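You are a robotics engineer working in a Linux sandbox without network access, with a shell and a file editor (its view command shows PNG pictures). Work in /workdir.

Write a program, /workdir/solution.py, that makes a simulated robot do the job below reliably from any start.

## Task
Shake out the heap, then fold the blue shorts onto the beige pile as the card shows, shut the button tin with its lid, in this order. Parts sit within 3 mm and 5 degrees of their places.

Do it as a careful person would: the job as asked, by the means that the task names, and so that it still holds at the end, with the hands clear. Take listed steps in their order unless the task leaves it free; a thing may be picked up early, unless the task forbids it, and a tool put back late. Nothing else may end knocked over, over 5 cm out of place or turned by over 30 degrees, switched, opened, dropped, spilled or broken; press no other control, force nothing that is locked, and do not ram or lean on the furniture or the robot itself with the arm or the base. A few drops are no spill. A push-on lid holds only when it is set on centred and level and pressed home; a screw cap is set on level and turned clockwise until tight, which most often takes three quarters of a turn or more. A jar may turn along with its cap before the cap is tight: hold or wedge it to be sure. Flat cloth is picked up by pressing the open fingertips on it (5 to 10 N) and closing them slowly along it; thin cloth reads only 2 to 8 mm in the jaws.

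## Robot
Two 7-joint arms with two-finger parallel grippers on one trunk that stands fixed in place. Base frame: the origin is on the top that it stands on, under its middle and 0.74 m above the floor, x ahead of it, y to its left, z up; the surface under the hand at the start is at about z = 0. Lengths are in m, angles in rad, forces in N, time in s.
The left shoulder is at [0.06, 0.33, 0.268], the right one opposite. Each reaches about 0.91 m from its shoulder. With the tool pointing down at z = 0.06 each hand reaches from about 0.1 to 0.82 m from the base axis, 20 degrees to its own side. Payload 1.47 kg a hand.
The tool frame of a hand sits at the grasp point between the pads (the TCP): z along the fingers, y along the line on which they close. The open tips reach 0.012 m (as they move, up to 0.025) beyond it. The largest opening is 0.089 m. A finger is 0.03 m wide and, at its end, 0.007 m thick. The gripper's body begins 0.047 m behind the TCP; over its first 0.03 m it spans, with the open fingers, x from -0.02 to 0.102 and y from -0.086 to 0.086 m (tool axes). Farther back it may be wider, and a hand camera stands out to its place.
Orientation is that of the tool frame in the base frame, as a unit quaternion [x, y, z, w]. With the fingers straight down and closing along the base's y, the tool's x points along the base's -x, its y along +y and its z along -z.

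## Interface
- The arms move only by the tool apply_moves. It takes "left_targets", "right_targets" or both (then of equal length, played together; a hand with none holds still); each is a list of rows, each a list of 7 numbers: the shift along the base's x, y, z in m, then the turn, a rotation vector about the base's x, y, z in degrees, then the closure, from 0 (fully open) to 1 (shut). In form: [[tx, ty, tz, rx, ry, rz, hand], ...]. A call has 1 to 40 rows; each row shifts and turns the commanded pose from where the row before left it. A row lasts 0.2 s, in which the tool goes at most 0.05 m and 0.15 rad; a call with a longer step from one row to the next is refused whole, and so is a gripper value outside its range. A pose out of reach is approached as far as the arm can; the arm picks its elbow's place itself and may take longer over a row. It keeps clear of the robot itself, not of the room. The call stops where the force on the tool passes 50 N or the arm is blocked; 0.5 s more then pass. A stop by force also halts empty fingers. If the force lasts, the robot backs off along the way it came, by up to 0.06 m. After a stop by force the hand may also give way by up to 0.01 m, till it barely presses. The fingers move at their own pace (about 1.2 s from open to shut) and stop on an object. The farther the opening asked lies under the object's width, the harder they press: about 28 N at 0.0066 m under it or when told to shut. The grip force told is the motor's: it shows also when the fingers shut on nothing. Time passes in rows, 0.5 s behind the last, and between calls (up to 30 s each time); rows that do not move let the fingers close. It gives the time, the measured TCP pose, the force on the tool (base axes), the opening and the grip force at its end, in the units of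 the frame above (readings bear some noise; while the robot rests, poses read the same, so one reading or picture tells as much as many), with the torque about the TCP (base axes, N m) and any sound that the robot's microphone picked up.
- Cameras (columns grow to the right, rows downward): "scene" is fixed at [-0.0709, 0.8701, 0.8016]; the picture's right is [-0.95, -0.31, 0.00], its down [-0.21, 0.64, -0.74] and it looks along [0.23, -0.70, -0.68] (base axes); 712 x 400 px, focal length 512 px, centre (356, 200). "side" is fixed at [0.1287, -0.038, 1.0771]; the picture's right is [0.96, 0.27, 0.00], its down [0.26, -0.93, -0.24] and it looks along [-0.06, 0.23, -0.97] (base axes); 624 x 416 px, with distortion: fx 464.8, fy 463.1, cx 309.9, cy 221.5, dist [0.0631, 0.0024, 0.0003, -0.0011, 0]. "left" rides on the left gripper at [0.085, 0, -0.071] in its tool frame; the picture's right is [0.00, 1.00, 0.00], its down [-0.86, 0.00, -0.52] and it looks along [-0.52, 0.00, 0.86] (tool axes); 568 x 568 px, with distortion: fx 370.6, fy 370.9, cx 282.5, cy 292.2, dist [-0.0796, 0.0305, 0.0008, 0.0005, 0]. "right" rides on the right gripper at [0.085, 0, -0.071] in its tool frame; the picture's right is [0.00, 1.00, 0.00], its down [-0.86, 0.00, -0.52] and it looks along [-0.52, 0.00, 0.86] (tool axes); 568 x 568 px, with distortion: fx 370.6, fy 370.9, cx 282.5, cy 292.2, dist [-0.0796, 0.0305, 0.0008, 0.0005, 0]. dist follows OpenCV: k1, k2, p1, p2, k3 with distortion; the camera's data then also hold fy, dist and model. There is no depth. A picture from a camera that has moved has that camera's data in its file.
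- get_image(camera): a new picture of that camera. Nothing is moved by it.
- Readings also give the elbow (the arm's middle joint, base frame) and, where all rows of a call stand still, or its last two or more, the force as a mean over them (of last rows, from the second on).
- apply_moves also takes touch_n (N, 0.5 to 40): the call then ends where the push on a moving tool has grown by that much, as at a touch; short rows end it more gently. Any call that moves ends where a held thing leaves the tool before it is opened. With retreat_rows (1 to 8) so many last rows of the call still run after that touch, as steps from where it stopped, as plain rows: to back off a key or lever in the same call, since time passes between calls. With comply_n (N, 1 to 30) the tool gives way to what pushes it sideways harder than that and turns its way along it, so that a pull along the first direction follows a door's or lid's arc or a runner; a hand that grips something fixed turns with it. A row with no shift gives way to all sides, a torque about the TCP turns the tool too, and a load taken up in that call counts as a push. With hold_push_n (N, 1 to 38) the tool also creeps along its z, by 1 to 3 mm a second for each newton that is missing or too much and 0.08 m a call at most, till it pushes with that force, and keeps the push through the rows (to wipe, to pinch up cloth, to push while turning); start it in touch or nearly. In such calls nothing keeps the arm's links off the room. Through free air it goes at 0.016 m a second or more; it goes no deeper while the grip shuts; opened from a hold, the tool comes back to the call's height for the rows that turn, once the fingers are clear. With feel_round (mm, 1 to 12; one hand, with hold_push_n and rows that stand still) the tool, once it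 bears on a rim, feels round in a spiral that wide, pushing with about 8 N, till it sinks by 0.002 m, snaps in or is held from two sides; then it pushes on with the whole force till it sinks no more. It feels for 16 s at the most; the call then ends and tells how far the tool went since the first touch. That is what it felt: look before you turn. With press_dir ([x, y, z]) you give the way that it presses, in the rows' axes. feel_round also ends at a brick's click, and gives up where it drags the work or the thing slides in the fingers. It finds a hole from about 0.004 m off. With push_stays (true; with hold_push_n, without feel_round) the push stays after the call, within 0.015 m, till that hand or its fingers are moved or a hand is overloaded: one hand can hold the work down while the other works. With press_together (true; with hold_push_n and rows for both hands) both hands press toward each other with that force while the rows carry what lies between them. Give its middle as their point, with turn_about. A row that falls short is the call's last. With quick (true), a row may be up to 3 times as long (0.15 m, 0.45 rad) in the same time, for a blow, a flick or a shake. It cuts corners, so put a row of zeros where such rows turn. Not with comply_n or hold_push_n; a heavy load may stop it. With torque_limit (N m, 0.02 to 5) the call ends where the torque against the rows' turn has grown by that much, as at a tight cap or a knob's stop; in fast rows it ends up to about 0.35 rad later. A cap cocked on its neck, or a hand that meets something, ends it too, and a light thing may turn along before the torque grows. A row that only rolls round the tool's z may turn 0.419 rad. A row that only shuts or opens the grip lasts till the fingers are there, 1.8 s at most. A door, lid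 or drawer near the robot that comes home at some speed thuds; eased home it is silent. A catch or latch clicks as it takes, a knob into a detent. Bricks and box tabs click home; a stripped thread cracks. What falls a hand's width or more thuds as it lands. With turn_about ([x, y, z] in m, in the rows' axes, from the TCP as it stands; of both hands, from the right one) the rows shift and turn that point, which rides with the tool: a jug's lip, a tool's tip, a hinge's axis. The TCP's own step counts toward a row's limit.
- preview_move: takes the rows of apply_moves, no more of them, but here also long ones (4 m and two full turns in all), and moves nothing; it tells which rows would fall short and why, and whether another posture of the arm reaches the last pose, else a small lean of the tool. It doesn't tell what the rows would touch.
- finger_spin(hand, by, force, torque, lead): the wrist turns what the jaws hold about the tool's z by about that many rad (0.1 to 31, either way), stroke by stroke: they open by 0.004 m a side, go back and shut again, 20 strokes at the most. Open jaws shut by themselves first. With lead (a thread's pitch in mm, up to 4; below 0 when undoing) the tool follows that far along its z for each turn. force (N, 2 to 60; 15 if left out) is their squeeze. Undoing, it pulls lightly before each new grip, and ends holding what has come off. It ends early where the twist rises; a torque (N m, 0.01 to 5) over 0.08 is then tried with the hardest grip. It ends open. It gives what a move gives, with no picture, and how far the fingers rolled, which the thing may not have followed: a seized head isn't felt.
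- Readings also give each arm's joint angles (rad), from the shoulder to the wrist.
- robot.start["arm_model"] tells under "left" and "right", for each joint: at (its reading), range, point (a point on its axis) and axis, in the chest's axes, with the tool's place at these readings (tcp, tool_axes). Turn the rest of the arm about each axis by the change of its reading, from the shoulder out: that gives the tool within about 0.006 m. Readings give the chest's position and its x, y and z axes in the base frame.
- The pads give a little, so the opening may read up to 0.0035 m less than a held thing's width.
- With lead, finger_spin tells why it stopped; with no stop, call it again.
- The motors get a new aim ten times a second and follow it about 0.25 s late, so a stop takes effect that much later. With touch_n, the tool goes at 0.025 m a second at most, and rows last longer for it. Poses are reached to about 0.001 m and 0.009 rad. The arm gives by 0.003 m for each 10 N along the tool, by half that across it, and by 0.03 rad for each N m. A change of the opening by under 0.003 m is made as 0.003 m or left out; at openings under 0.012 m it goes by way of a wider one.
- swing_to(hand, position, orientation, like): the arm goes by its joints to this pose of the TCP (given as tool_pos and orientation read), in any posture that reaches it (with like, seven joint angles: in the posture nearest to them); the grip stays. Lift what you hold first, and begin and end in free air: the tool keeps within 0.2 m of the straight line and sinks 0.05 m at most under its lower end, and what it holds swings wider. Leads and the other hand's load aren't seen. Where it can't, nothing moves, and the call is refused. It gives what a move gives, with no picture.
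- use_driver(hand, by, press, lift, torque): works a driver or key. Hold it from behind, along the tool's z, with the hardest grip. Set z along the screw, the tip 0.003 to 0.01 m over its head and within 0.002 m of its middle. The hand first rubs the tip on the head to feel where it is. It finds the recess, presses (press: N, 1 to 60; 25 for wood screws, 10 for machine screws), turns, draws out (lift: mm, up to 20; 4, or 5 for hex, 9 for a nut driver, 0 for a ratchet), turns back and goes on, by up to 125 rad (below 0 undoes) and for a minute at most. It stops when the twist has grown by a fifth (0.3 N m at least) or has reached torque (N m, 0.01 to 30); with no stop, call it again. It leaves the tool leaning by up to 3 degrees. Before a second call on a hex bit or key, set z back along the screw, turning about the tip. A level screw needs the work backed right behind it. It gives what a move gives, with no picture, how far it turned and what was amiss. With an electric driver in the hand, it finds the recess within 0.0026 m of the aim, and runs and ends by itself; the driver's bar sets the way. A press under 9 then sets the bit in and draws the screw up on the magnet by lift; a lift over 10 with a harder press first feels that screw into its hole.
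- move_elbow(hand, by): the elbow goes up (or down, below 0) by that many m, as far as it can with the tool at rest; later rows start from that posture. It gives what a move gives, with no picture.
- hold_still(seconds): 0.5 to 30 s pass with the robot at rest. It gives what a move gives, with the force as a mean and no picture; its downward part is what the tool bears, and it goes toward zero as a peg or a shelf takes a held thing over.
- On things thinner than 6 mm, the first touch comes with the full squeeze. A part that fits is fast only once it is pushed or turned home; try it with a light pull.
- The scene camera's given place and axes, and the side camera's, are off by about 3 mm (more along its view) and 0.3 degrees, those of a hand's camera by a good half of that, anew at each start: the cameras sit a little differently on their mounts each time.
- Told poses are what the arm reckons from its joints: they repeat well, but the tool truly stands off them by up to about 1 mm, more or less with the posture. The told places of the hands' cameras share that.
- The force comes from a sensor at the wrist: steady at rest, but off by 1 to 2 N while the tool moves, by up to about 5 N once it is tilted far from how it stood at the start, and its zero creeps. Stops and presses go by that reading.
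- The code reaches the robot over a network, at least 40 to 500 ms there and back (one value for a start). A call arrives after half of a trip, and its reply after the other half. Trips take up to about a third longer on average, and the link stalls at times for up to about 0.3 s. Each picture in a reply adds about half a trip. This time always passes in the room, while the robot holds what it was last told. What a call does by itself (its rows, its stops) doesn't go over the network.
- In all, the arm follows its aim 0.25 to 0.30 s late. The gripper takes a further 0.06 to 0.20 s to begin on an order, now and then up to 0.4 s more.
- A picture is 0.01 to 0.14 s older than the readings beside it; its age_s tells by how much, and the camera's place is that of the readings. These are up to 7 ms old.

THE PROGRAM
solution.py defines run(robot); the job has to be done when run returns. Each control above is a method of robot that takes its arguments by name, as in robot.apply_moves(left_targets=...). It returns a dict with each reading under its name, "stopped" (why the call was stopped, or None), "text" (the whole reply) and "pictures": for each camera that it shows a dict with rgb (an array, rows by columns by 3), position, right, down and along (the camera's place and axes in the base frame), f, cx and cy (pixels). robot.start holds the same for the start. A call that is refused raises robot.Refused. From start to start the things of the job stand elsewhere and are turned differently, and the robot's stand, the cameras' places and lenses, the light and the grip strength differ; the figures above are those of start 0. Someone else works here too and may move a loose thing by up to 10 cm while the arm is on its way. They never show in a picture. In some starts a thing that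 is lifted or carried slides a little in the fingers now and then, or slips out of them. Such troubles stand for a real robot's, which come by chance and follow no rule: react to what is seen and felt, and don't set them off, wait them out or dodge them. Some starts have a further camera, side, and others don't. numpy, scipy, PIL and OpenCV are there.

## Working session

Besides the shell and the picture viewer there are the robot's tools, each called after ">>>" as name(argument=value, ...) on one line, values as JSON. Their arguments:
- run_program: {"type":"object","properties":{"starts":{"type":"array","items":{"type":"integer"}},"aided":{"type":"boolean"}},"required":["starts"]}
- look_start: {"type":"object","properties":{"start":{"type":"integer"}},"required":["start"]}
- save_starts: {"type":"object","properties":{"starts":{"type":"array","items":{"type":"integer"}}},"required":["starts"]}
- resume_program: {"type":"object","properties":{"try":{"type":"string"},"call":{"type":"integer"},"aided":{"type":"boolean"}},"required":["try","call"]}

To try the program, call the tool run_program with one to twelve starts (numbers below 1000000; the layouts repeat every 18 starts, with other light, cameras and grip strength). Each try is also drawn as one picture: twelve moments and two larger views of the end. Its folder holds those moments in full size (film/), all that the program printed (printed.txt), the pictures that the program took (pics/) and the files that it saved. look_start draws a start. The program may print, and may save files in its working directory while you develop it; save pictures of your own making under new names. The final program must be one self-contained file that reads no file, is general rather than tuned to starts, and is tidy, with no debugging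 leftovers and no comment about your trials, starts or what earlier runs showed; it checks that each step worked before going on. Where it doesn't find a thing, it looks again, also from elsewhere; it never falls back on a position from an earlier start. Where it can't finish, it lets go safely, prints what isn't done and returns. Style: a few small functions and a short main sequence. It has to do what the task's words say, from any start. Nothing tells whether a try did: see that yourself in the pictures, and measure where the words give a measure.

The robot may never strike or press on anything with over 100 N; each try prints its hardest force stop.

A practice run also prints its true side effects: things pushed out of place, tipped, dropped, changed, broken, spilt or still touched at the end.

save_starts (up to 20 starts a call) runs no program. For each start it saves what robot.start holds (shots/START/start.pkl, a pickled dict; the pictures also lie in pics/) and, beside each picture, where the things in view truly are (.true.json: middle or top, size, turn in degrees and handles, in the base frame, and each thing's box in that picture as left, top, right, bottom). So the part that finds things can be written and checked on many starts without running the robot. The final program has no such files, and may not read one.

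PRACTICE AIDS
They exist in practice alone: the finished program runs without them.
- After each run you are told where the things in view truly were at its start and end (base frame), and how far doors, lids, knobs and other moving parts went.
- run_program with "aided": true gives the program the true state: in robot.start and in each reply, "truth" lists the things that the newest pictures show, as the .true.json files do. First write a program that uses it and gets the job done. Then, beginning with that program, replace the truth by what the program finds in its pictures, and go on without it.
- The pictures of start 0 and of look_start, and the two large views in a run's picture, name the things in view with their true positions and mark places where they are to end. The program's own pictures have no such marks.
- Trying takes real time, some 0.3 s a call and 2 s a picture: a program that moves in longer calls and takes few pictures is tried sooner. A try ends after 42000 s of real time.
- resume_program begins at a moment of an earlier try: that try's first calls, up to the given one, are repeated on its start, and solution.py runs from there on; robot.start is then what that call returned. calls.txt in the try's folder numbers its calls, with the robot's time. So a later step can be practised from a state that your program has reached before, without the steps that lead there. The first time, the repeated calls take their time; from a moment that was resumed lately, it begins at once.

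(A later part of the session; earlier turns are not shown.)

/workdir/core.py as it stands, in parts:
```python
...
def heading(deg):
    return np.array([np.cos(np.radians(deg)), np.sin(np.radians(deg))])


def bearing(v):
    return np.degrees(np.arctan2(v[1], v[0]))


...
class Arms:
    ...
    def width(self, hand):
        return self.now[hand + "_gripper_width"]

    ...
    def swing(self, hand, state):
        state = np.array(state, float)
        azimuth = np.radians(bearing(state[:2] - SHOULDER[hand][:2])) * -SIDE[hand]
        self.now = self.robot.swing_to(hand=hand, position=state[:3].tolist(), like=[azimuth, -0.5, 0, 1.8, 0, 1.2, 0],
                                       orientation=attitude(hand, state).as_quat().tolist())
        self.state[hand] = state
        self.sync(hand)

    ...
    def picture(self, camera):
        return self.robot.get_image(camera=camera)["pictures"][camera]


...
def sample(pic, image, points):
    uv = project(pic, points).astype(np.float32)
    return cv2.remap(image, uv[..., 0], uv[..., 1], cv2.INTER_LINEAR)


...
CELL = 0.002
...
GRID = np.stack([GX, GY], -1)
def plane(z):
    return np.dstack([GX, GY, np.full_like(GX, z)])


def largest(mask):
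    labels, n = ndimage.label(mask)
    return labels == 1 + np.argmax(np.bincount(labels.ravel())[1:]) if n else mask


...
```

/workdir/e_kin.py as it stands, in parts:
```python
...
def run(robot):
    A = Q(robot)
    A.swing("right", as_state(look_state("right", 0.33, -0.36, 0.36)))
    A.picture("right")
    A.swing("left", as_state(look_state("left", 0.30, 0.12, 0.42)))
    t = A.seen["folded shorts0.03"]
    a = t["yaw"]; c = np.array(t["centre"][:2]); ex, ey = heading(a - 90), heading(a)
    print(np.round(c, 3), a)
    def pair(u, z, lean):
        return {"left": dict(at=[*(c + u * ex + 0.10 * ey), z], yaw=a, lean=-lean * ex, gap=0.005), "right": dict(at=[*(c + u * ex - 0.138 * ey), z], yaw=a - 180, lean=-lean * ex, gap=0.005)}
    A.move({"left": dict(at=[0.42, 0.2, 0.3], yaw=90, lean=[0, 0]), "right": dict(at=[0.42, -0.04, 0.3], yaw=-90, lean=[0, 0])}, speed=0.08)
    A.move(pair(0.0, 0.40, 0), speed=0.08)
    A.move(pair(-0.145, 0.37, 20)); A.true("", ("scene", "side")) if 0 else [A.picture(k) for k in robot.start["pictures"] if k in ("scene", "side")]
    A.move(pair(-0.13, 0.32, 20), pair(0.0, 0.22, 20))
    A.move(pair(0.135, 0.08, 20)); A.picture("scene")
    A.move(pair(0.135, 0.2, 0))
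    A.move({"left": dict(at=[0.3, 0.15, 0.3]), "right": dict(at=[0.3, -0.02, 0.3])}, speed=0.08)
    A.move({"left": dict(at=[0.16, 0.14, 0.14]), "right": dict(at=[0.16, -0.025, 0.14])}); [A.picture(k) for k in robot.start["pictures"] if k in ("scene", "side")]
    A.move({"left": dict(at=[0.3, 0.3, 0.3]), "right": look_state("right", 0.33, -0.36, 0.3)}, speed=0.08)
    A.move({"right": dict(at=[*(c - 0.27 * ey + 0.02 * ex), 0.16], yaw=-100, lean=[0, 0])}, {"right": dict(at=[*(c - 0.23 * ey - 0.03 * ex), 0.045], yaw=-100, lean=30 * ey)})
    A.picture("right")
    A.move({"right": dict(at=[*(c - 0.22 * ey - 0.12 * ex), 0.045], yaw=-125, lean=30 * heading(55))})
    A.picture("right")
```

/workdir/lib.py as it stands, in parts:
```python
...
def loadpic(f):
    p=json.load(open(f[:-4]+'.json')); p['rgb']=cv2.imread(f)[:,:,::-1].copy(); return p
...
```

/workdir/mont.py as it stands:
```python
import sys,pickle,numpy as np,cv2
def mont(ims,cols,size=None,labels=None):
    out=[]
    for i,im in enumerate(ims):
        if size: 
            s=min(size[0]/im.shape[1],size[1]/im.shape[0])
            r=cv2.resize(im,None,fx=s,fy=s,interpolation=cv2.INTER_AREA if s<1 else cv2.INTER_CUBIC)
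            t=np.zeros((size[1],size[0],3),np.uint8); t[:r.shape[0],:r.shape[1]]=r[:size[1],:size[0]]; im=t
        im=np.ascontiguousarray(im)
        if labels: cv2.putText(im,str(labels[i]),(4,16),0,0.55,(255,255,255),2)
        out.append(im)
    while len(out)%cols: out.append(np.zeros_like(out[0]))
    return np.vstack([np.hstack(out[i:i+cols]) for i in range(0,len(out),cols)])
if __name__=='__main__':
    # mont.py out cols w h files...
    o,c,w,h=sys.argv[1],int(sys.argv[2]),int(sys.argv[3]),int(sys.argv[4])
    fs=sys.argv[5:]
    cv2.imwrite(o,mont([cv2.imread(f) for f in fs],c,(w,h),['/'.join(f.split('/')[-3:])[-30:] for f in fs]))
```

View /workdir/v/a.png

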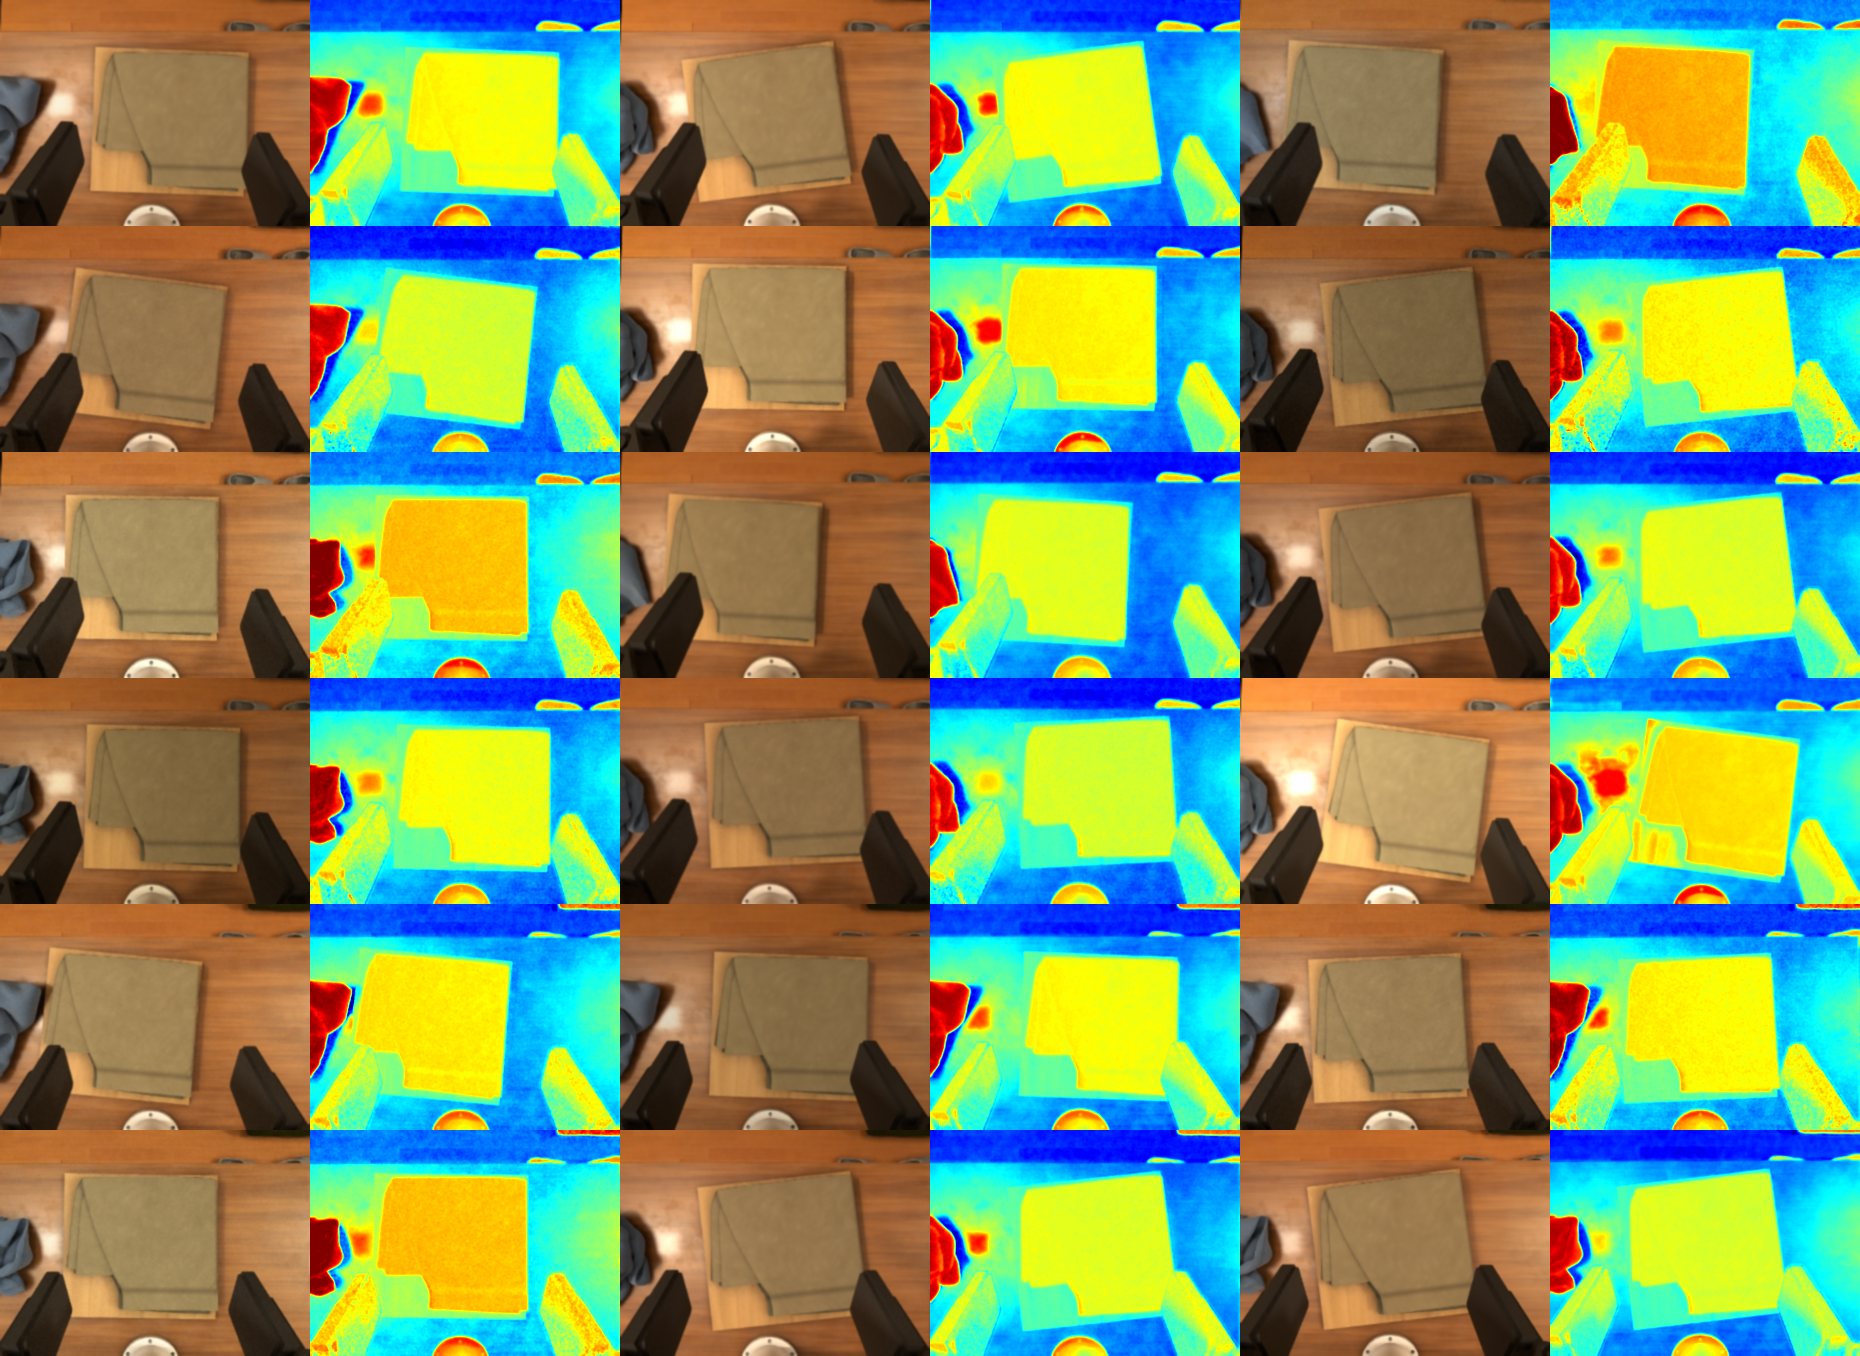

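```bash
cd /workdir; cat > pile.py <<'E'


PILE_TOP = 0.04


def find_pile(pic):
    """The pile's far right corner, its axes (towards the fold, towards the left) and its length and width."""
    rgb = cv2.GaussianBlur(sample(pic, pic["rgb"], plane(PILE_TOP)).astype(np.float32), (0, 0), 0.8) + 5
    red, green, blue_ = np.log(rgb).transpose(2, 0, 1)
    hue = green - red
    olive = (hue > -0.29) & (hue < -0.06) & (blue_ - green < -0.27) & (red > 4) & (red < 5.5)
    core = largest(ndimage.binary_erosion(olive, iterations=15))
    if not core.any():
        return None
    alike = (abs(hue - np.median(hue[core])) < 0.055) & (abs(red - np.median(red[core]) + 0.1) < 0.28)
    mask = ndimage.binary_fill_holes(largest(ndimage.binary_opening(alike, iterations=3)))
    rim = GRID[mask & ~ndimage.binary_erosion(mask)]

    def on_edges(angle):
        reach = rim @ np.array([heading(angle), heading(angle - 90)]).T
        return np.exp(-((reach - np.percentile(reach, 94, axis=0)) / 0.002) ** 2).sum()

    angle = max(np.arange(-30, 30, 0.25), key=on_edges)
    axes = np.array([heading(angle), heading(angle + 90)])
    u, v = (rim @ axes.T).T
    far, right = np.percentile(u, 94) + CELL / 2, np.percentile(v, 6) - CELL / 2
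    size = far - np.percentile(u, 5) + CELL / 2, np.percentile(v, 99) - right
    return (np.array([far, right]) @ axes, axes, size) if 0.2 < min(size) and max(size) < 0.4 else None
E
cat > t.py <<'E'
exec(open('core.py').read()+open('pile.py').read())
import glob,lib
for f in sorted(glob.glob('runs/006*/pics/002_right.png'))+sorted(glob.glob('runs/004*/pics/005_right.png')):
    k,ax,size=find_pile(lib.loadpic(f)); print(f[5:17],k.round(3),round(bearing(ax[0]),1),np.round(size,3),(k+np.array([-0.139,0.1585])@ax).round(3))
E
python3 t.py
python3 - <<'E'
s=open('/workdir/e_kin.py').read()
s=s.replace('''    A.picture("right")
    A.swing("left"''','''    k, (ex, ey), size = find_pile(A.picture("right"))
    A.swing("left"''').replace('''    t = A.seen["folded shorts0.03"]
    a = t["yaw"]; c = np.array(t["centre"][:2]); ex, ey = heading(a - 90), heading(a)
''','''    a = bearing(ey); c = k - 0.139 * ex + 0.1585 * ey
''')
open('/workdir/e_kin.py','w').write(s)
E
cat core.py pile.py dbg.py e_kin.py > solution.py; cat dry.py | head -30
```

```text
006_start1/p [ 0.439 -0.527] -1.5 [0.268 0.3  ] [ 0.305 -0.364]
006_start11/ [ 0.464 -0.452] 8.2 [0.269 0.293] [ 0.304 -0.315]
006_start13/ [ 0.447 -0.43 ] -2.5 [0.272 0.299] [ 0.315 -0.265]
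006_start14/ [ 0.425 -0.481] -6.0 [0.269 0.296] [ 0.303 -0.309]
006_start17/ [ 0.467 -0.479] 0.0 [0.27  0.297] [ 0.328 -0.32 ]
006_start22/ [ 0.464 -0.494] 7.0 [0.269 0.3  ] [ 0.307 -0.353]
006_start3/p [ 0.455 -0.463] 0.0 [0.268 0.295] [ 0.316 -0.304]
006_start31/ [ 0.445 -0.428] -2.3 [0.27  0.298] [ 0.313 -0.265]
006_start4/p [ 0.465 -0.491] 7.0 [0.27 0.3 ] [ 0.308 -0.351]
006_start6/p [ 0.447 -0.507] 0.0 [0.27  0.299] [ 0.308 -0.348]
006_start8/p [ 0.47  -0.507] 3.5 [0.271 0.302] [ 0.322 -0.357]
006_start9/p [ 0.422 -0.527] -7.0 [0.269 0.3  ] [ 0.303 -0.353]
004_start0/p [ 0.432 -0.429] -4.2 [0.269 0.298] [ 0.305 -0.26 ]
004_start1/p [ 0.439 -0.526] -1.5 [0.268 0.3  ] [ 0.304 -0.364]
004_start2/p [ 0.449 -0.471] 3.5 [0.269 0.299] [ 0.3   -0.321]
004_start3/p [ 0.457 -0.461] 0.0 [0.27  0.297] [ 0.318 -0.302]
004_start4/p [ 0.465 -0.491] 7.0 [0.27  0.302] [ 0.308 -0.351]
004_start5/p [ 0.469 -0.468] 7.5 [0.27  0.299] [ 0.311 -0.329]
import sys,runpy,json,numpy as np
from mock import Mock
G=runpy.run_path('solution.py')
n=int(sys.argv[1])
base=json.load(open(f'shots/{n}/pics/000_scene.true.json'))['things'][0]
import inspect
def truth(s):
    t=dict(base); tag=[f.frame.f_locals.get('tag') for f in inspect.stack() if f.function=='true']
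    tag=tag[0] if tag else ''
    H=t['own_corners'][:2]
    if tag in('taut','shaken'): t['own_corners']=H+[s.p['left'].tolist(),s.p['right'].tolist()]
    if tag=='F0': t['own_corners']=H+[[0.14,0.2,0],[0.14,-0.18,0]]; t['neck']=[0.14,0.01,0]
    if tag=='half': t['own_corners']=H+[[0.2,-0.1,0],[0.2,-0.1,0]]; t['neck']=[0.39,-0.1,0]
    if tag=='F1': t['neck']=[0.45,-0.1,0]
    return [t,{'name':'folded shorts','centre':[0.31,-0.35,0.032],'yaw':90},{'name':'red button tin','centre':[0.28,0.46,0.018]},{'name':'button tin lid','centre':[0.4,0.46,0.018]}]
G['run'](Mock(n,truth))
```

>>> run_program(starts=[9,13,8], aided=true)

```text
start 9: the program ran to its end; ended at 30 s after 21 calls; force stops 0; side effects: none; picture: runs/009_start9/film.png
truly, at the start (base frame, m): blue shorts middle [0.285, 0.035, 0.031], its own corners (two of the hem, then the upper outer ends) [[0.333, 0.023, 0.001], [0.321, 0.154, 0.002], [0.218, 0.158, 0.006], [0.196, 0.008, 0.004]], the middle of its top edge [0.26, 0.102, 0.001], 18% lying open; red button tin middle [0.273, 0.445, 0.018], turned 90.0 degrees; button tin lid middle [0.424, 0.466, 0.016], turned 92.0 degrees; red band t-shirt middle [0.023, 0.573, 0.037], its own corners (two of the hem, then the upper outer ends) [[-0.036, 0.547, 0.001], [0.015, 0.594, 0.001], [0.129, 0.561, 0.006], [0.049, 0.532, 0.001]], the middle of its top edge [0.035, 0.559, 0.076], 16% lying open
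truly, at the end (base frame, m): blue shorts middle [0.285, 0.035, 0.031], its own corners (two of the hem, then the upper outer ends) [[0.333, 0.023, 0.001], [0.321, 0.154, 0.002], [0.218, 0.158, 0.006], [0.196, 0.008, 0.004]], the middle of its top edge [0.26, 0.102, 0.001], 18% lying open; red button tin middle [0.273, 0.445, 0.018], turned 90.0 degrees; button tin lid middle [0.424, 0.466, 0.016], turned 92.0 degrees; folded shorts middle [0.309, -0.359, 0.032], turned 83.0 degrees; folded shorts middle [0.304, -0.353, 0.016], turned 81.0 degrees; linen board middle [0.304, -0.356, 0.004], turned 82.0 degrees
[ 0.303 -0.353] 83.0
t8 l q[0.2,-0.3,0.1,2.2] r q[-1.2,-1.1,1.1,1.8]
t11 l q[0.8,0.5,0.6,1.0] r q[-1.3,-0.7,0.4,2.1]
t13 l q[0.8,0.6,0.7,1.0] OFF [0.016, -0.001, 0.003] 0.05 r q[-1.3,-0.9,0.3,2.3] left hand out of reach, approached as far as the arm can: row 4 (row 4: the arm would meet the other arm; short by 0.015 m and 0.052 rad)
t14 l q[0.8,0.6,0.7,1.0] OFF [-0.123, 0.015, 0.134] 0.03 r q[-1.3,-0.9,0.3,2.4] OFF [-0.136, 0.016, 0.126] 0.01 left hand out of reach, approached as far as the arm can: row 1 (row 1: the arm would meet the other arm; short by 0.004 m and 0.0 rad)
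t16 l q[0.6,0.6,0.6,1.4] OFF [-0.122, 0.016, 0.132] 0.03 r q[-1.4,-0.5,0.8,2.4] OFF [-0.136, 0.017, 0.125] 0.01
t17 l q[0.8,0.6,0.5,1.1] OFF [-0.122, 0.016, 0.133] 0.03 r q[-1.3,-0.8,0.4,2.3] OFF [-0.137, 0.017, 0.127] 0.01
t20 l q[0.6,-0.8,0.2,2.1] OFF [-0.121, 0.015, 0.133] 0.03 r q[-0.7,-1.2,0.7,1.8] OFF [-0.136, 0.016, 0.126] 0.01
t22 l q[0.7,-1.3,0.5,2.6] OFF [-0.122, 0.015, 0.132] 0.03 r q[-0.1,-1.5,0.8,2.3] OFF [-0.136, 0.017, 0.126] 0.01
t24 l q[0.7,-1.1,-0.1,2.2] OFF [-0.122, 0.016, 0.133] 0.03 r q[0.6,-1.5,-0.0,2.4] OFF [-0.136, 0.016, 0.126] 0.02
t28 r q[0.1,-1.3,-1.2,2.4] OFF [-0.137, 0.016, 0.126] 0.01
t29 r q[-0.4,-1.4,-1.2,2.5] OFF [-0.136, 0.016, 0.126] 0.01

start 13: the program ran to its end; ended at 40 s after 21 calls; force stops 0; side effects: none; picture: runs/009_start13/film.png
truly, at the start (base frame, m): blue shorts middle [0.275, 0.085, 0.031], its own corners (two of the hem, then the upper outer ends) [[0.227, 0.096, 0.001], [0.239, -0.034, 0.002], [0.342, -0.038, 0.006], [0.364, 0.112, 0.004]], the middle of its top edge [0.3, 0.018, 0.001], 18% lying open; red button tin middle [0.265, 0.492, 0.018], turned 96.0 degrees; button tin lid middle [0.402, 0.45, 0.016], turned 64.0 degrees; red band t-shirt middle [0.023, 0.573, 0.037], its own corners (two of the hem, then the upper outer ends) [[-0.036, 0.547, 0.001], [0.015, 0.594, 0.001], [0.129, 0.561, 0.006], [0.049, 0.532, 0.001]], the middle of its top edge [0.035, 0.559, 0.076], 16% lying open
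truly, at the end (base frame, m): blue shorts middle [0.275, 0.085, 0.031], its own corners (two of the hem, then the upper outer ends) [[0.227, 0.096, 0.001], [0.239, -0.034, 0.002], [0.342, -0.038, 0.006], [0.364, 0.112, 0.004]], the middle of its top edge [0.3, 0.018, 0.001], 18% lying open; red button tin middle [0.265, 0.492, 0.018], turned 96.0 degrees; button tin lid middle [0.402, 0.45, 0.016], turned 64.0 degrees; folded shorts middle [0.314, -0.268, 0.032], turned 88.0 degrees; folded shorts middle [0.308, -0.263, 0.016], turned 85.0 degrees; linen board middle [0.309, -0.266, 0.004], turned 86.0 degrees; lid mat middle [0.402, 0.45, 0.004], turned 64.0 degrees
[ 0.315 -0.265] 87.5
t9 l q[0.2,-0.3,0.1,2.2] r q[-1.2,-1.1,1.1,1.8]
t12 l q[0.7,0.4,0.6,1.1] r q[-1.2,-0.9,0.5,2.1]
t14 l q[0.6,0.3,0.7,1.4] r q[-1.2,-1.0,0.4,2.3]
t18 l q[0.5,0.5,0.6,1.4] r q[-1.3,-0.7,0.9,2.4]
t20 l q[0.6,1.0,0.5,0.9] r q[-2.2,-0.5,2.0,2.2]
t23 l q[0.6,0.6,0.4,1.3] r q[-1.4,-0.5,1.1,2.3]
t26 l q[0.3,-0.6,0.2,2.4] r q[-0.7,-1.0,1.0,2.1]
t29 l q[0.6,-1.0,0.5,3.0] r q[-0.2,-1.4,1.2,2.6]
t33 l q[0.2,-0.8,-0.1,2.5] r q[-0.2,-1.3,0.0,2.9]
t37 r q[-0.9,0.0,-0.0,2.6]
t40 r q[-1.1,-0.3,-0.2,3.0]

start 8: the program ran to its end; ended at 32 s after 21 calls; force stops 0; side effects: none; picture: runs/009_start8/film.png
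truly, at the start (base frame, m): blue shorts middle [0.285, 0.035, 0.031], its own corners (two of the hem, then the upper outer ends) [[0.333, 0.023, 0.001], [0.321, 0.154, 0.002], [0.218, 0.158, 0.006], [0.196, 0.008, 0.004]], the middle of its top edge [0.26, 0.102, 0.001], 18% lying open; red button tin middle [0.295, 0.497, 0.018], turned 83.0 degrees; button tin lid middle [0.401, 0.433, 0.016], turned 76.0 degrees; red band t-shirt middle [0.023, 0.573, 0.037], its own corners (two of the hem, then the upper outer ends) [[-0.036, 0.547, 0.001], [0.015, 0.594, 0.001], [0.129, 0.561, 0.006], [0.049, 0.532, 0.001]], the middle of its top edge [0.035, 0.559, 0.076], 16% lying open
truly, at the end (base frame, m): blue shorts middle [0.285, 0.035, 0.031], its own corners (two of the hem, then the upper outer ends) [[0.333, 0.023, 0.001], [0.321, 0.154, 0.002], [0.218, 0.158, 0.006], [0.196, 0.008, 0.004]], the middle of its top edge [0.26, 0.102, 0.001], 18% lying open; red button tin middle [0.295, 0.497, 0.018], turned 83.0 degrees; button tin lid middle [0.401, 0.433, 0.016], turned 76.0 degrees; folded shorts middle [0.324, -0.365, 0.032], turned 94.0 degrees; folded shorts middle [0.317, -0.36, 0.016], turned 91.0 degrees; linen board middle [0.318, -0.363, 0.004], turned 93.0 degrees
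[ 0.322 -0.357] 93.5
t8 l q[0.2,-0.3,0.1,2.2] r q[-1.2,-1.1,1.1,1.8]
t11 l q[0.8,0.5,0.6,1.0] r q[-1.4,-0.6,0.5,2.0]
t13 l q[0.8,0.6,0.7,1.0] OFF [0.023, 0.002, 0.005] 0.07 r q[-1.4,-0.8,0.4,2.2] left hand out of reach, approached as far as the arm can: row 4 (row 4: the arm would meet the other arm; short by 0.023 m and 0.07 rad)
t15 l q[0.8,0.6,0.7,1.0] OFF [-0.116, -0.007, 0.137] 0.07 r q[-1.4,-0.8,0.5,2.3] OFF [-0.137, -0.009, 0.125] 0.00 left hand out of reach, approached as far as the arm can: row 1 (row 1: the arm would meet the other arm; short by 0.007 m and 0.017 rad)
t18 l q[0.6,0.6,0.6,1.4] OFF [-0.116, -0.007, 0.138] 0.07 r q[-1.5,-0.5,0.9,2.3] OFF [-0.139, -0.009, 0.125] 0.00
t19 l q[0.8,0.6,0.5,1.1] OFF [-0.117, -0.007, 0.137] 0.07 r q[-1.4,-0.7,0.6,2.3] OFF [-0.139, -0.009, 0.125] 0.01
t22 l q[0.6,-0.8,0.2,2.1] OFF [-0.117, -0.007, 0.137] 0.07 r q[-0.7,-1.2,0.6,1.8] OFF [-0.138, -0.009, 0.126] 0.01
t24 l q[0.8,-1.3,0.5,2.6] OFF [-0.116, -0.007, 0.137] 0.07 r q[-0.3,-1.8,0.7,2.3] OFF [-0.138, -0.008, 0.126] 0.01
t26 l q[0.7,-1.1,-0.1,2.2] OFF [-0.117, -0.007, 0.137] 0.07 r q[0.4,-1.6,-0.1,2.4] OFF [-0.138, -0.009, 0.125] 0.01
t31 r q[0.2,-0.6,-1.3,2.3] OFF [-0.139, -0.008, 0.126] 0.01
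t32 r q[-0.3,-0.8,-1.2,2.5] OFF [-0.138, -0.008, 0.125] 0.01
```

```bash
cd /workdir; ls runs/009_start13/pics/*.png | tr '\n' ' '; R=runs/009_start13/pics; fs=($(ls $R/*.png | tail -n +6)); python3 mont.py v/a.png 3 660 568 ${fs[@]} runs/009_start9/pics/007_scene.png runs/009_start9/pics/008_side.png
```

```text
runs/009_start13/pics/000_left.png runs/009_start13/pics/000_right.png runs/009_start13/pics/000_scene.png runs/009_start13/pics/000_side.png runs/009_start13/pics/002_right.png runs/009_start13/pics/009_scene.png runs/009_start13/pics/010_side.png runs/009_start13/pics/014_scene.png runs/009_start13/pics/019_scene.png runs/009_start13/pics/020_side.png runs/009_start13/pics/024_right.png runs/009_start13/pics/026_right.png [ WARN:0@0.117] global loadsave.cpp:275 findDecoder imread_('runs/009_start9/pics/007_scene.png'): can't open/read file: check file path/integrity
[ WARN:0@0.117] global loadsave.cpp:275 findDecoder imread_('runs/009_start9/pics/008_side.png'): can't open/read file: check file path/integrity
Traceback (most recent call last):
  File "/workdir/mont.py", line 18, in <module>
    cv2.imwrite(o,mont([cv2.imread(f) for f in fs],c,(w,h),['/'.join(f.split('/')[-3:])[-30:] for f in fs]))
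                  ~~~~^^^^^^^^^^^^^^^^^^^^^^^^^^^^^^^^^^^^^^^^^^^^^^^^^^^^^^^^^^^^^^^^^^^^^^^^^^^^^^^^^^^^^
  File "/workdir/mont.py", line 6, in mont
    s=min(size[0]/im.shape[1],size[1]/im.shape[0])
                  ^^^^^^^^
AttributeError: 'NoneType' object has no attribute 'shape'
```

View /workdir/v/a.png

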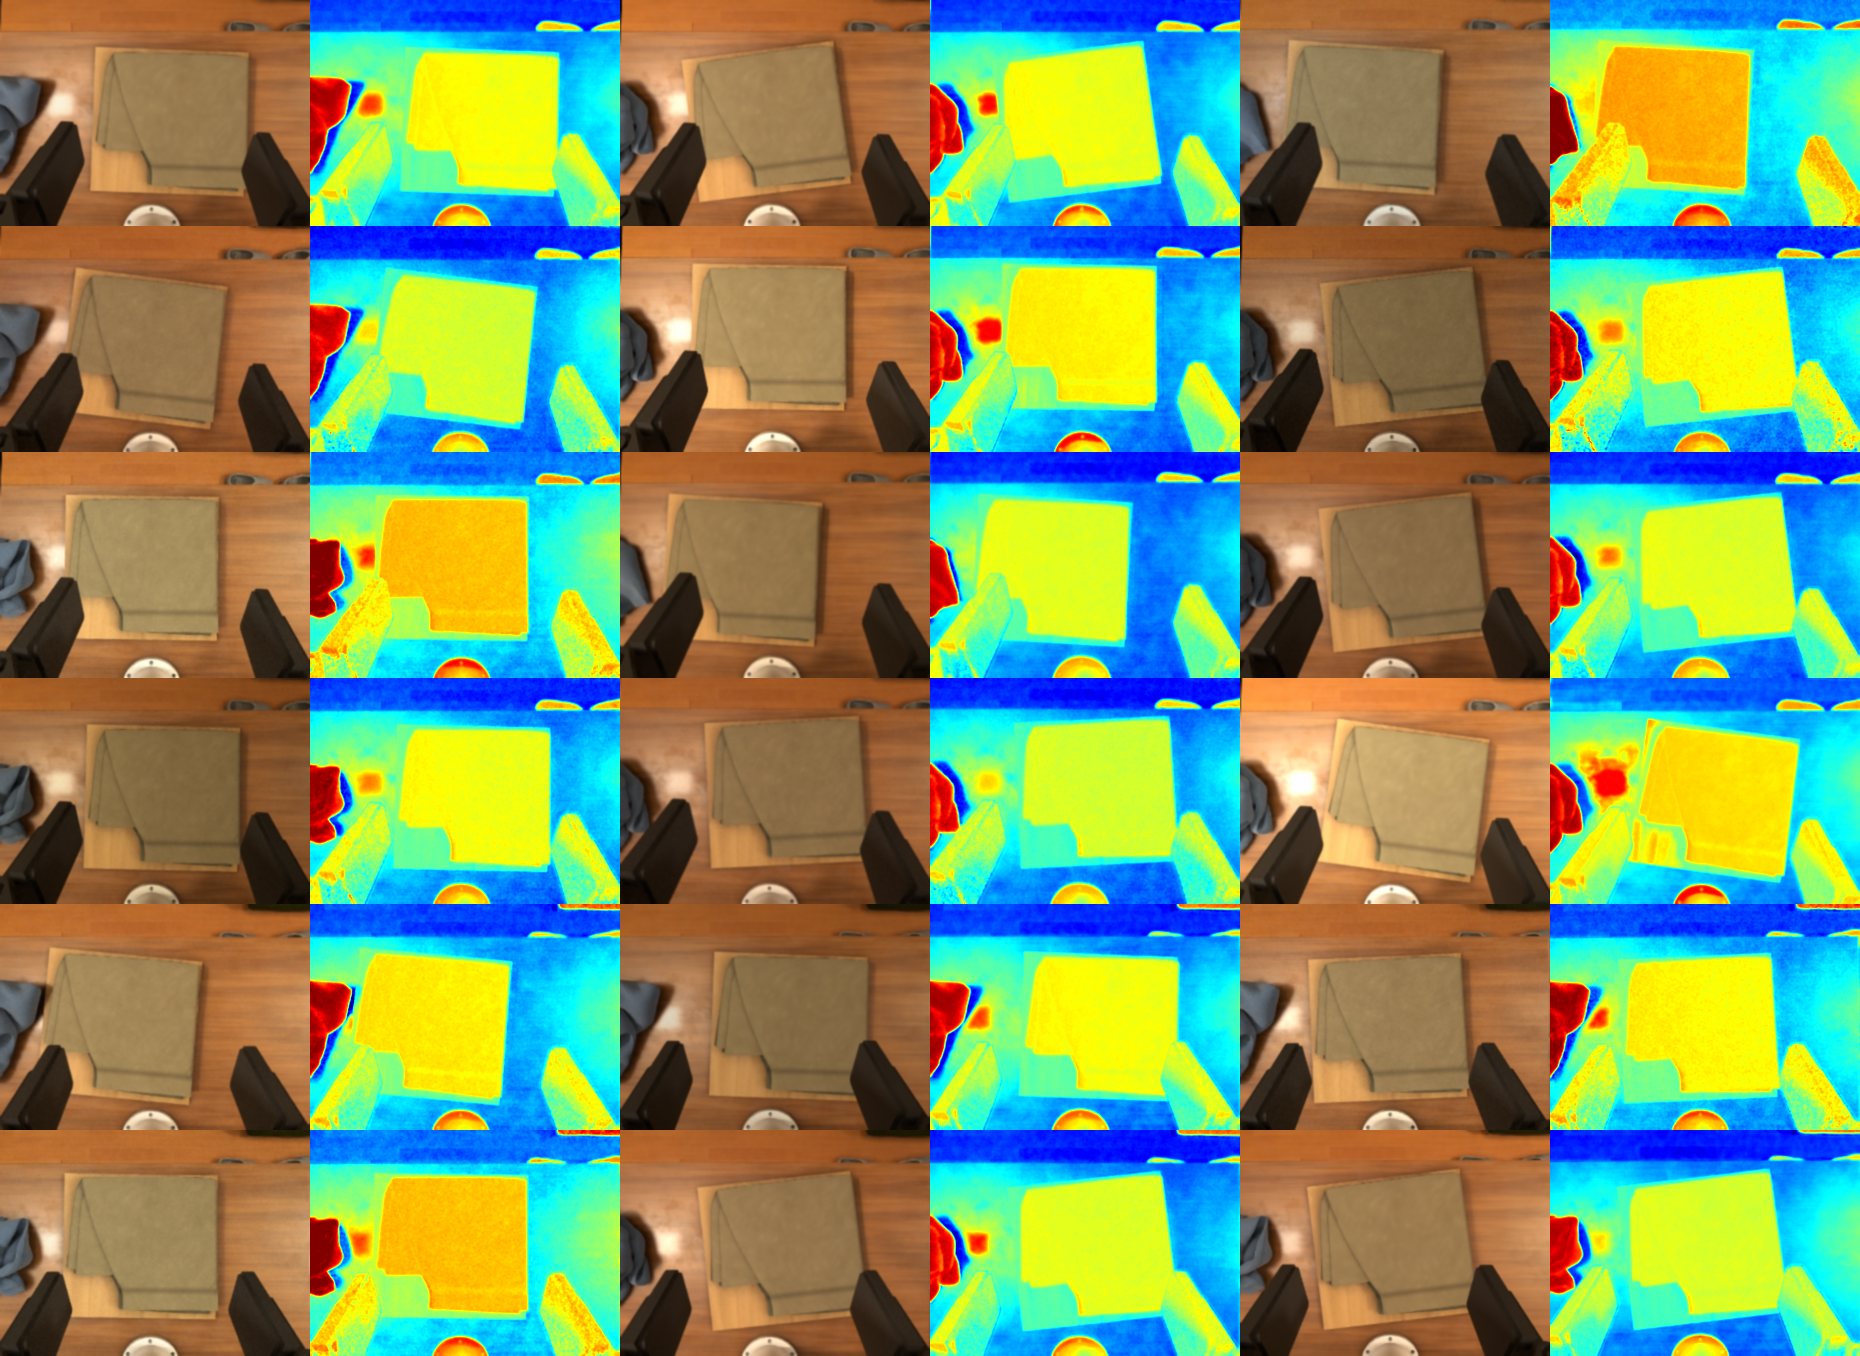

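```bash
cd /workdir; R=runs/009_start13/pics; python3 mont.py v/b.png 3 600 520 $R/024_right.png $R/026_right.png $R/009_scene.png $R/010_side.png $R/019_scene.png $R/020_side.png
```

```text
(no output)
```

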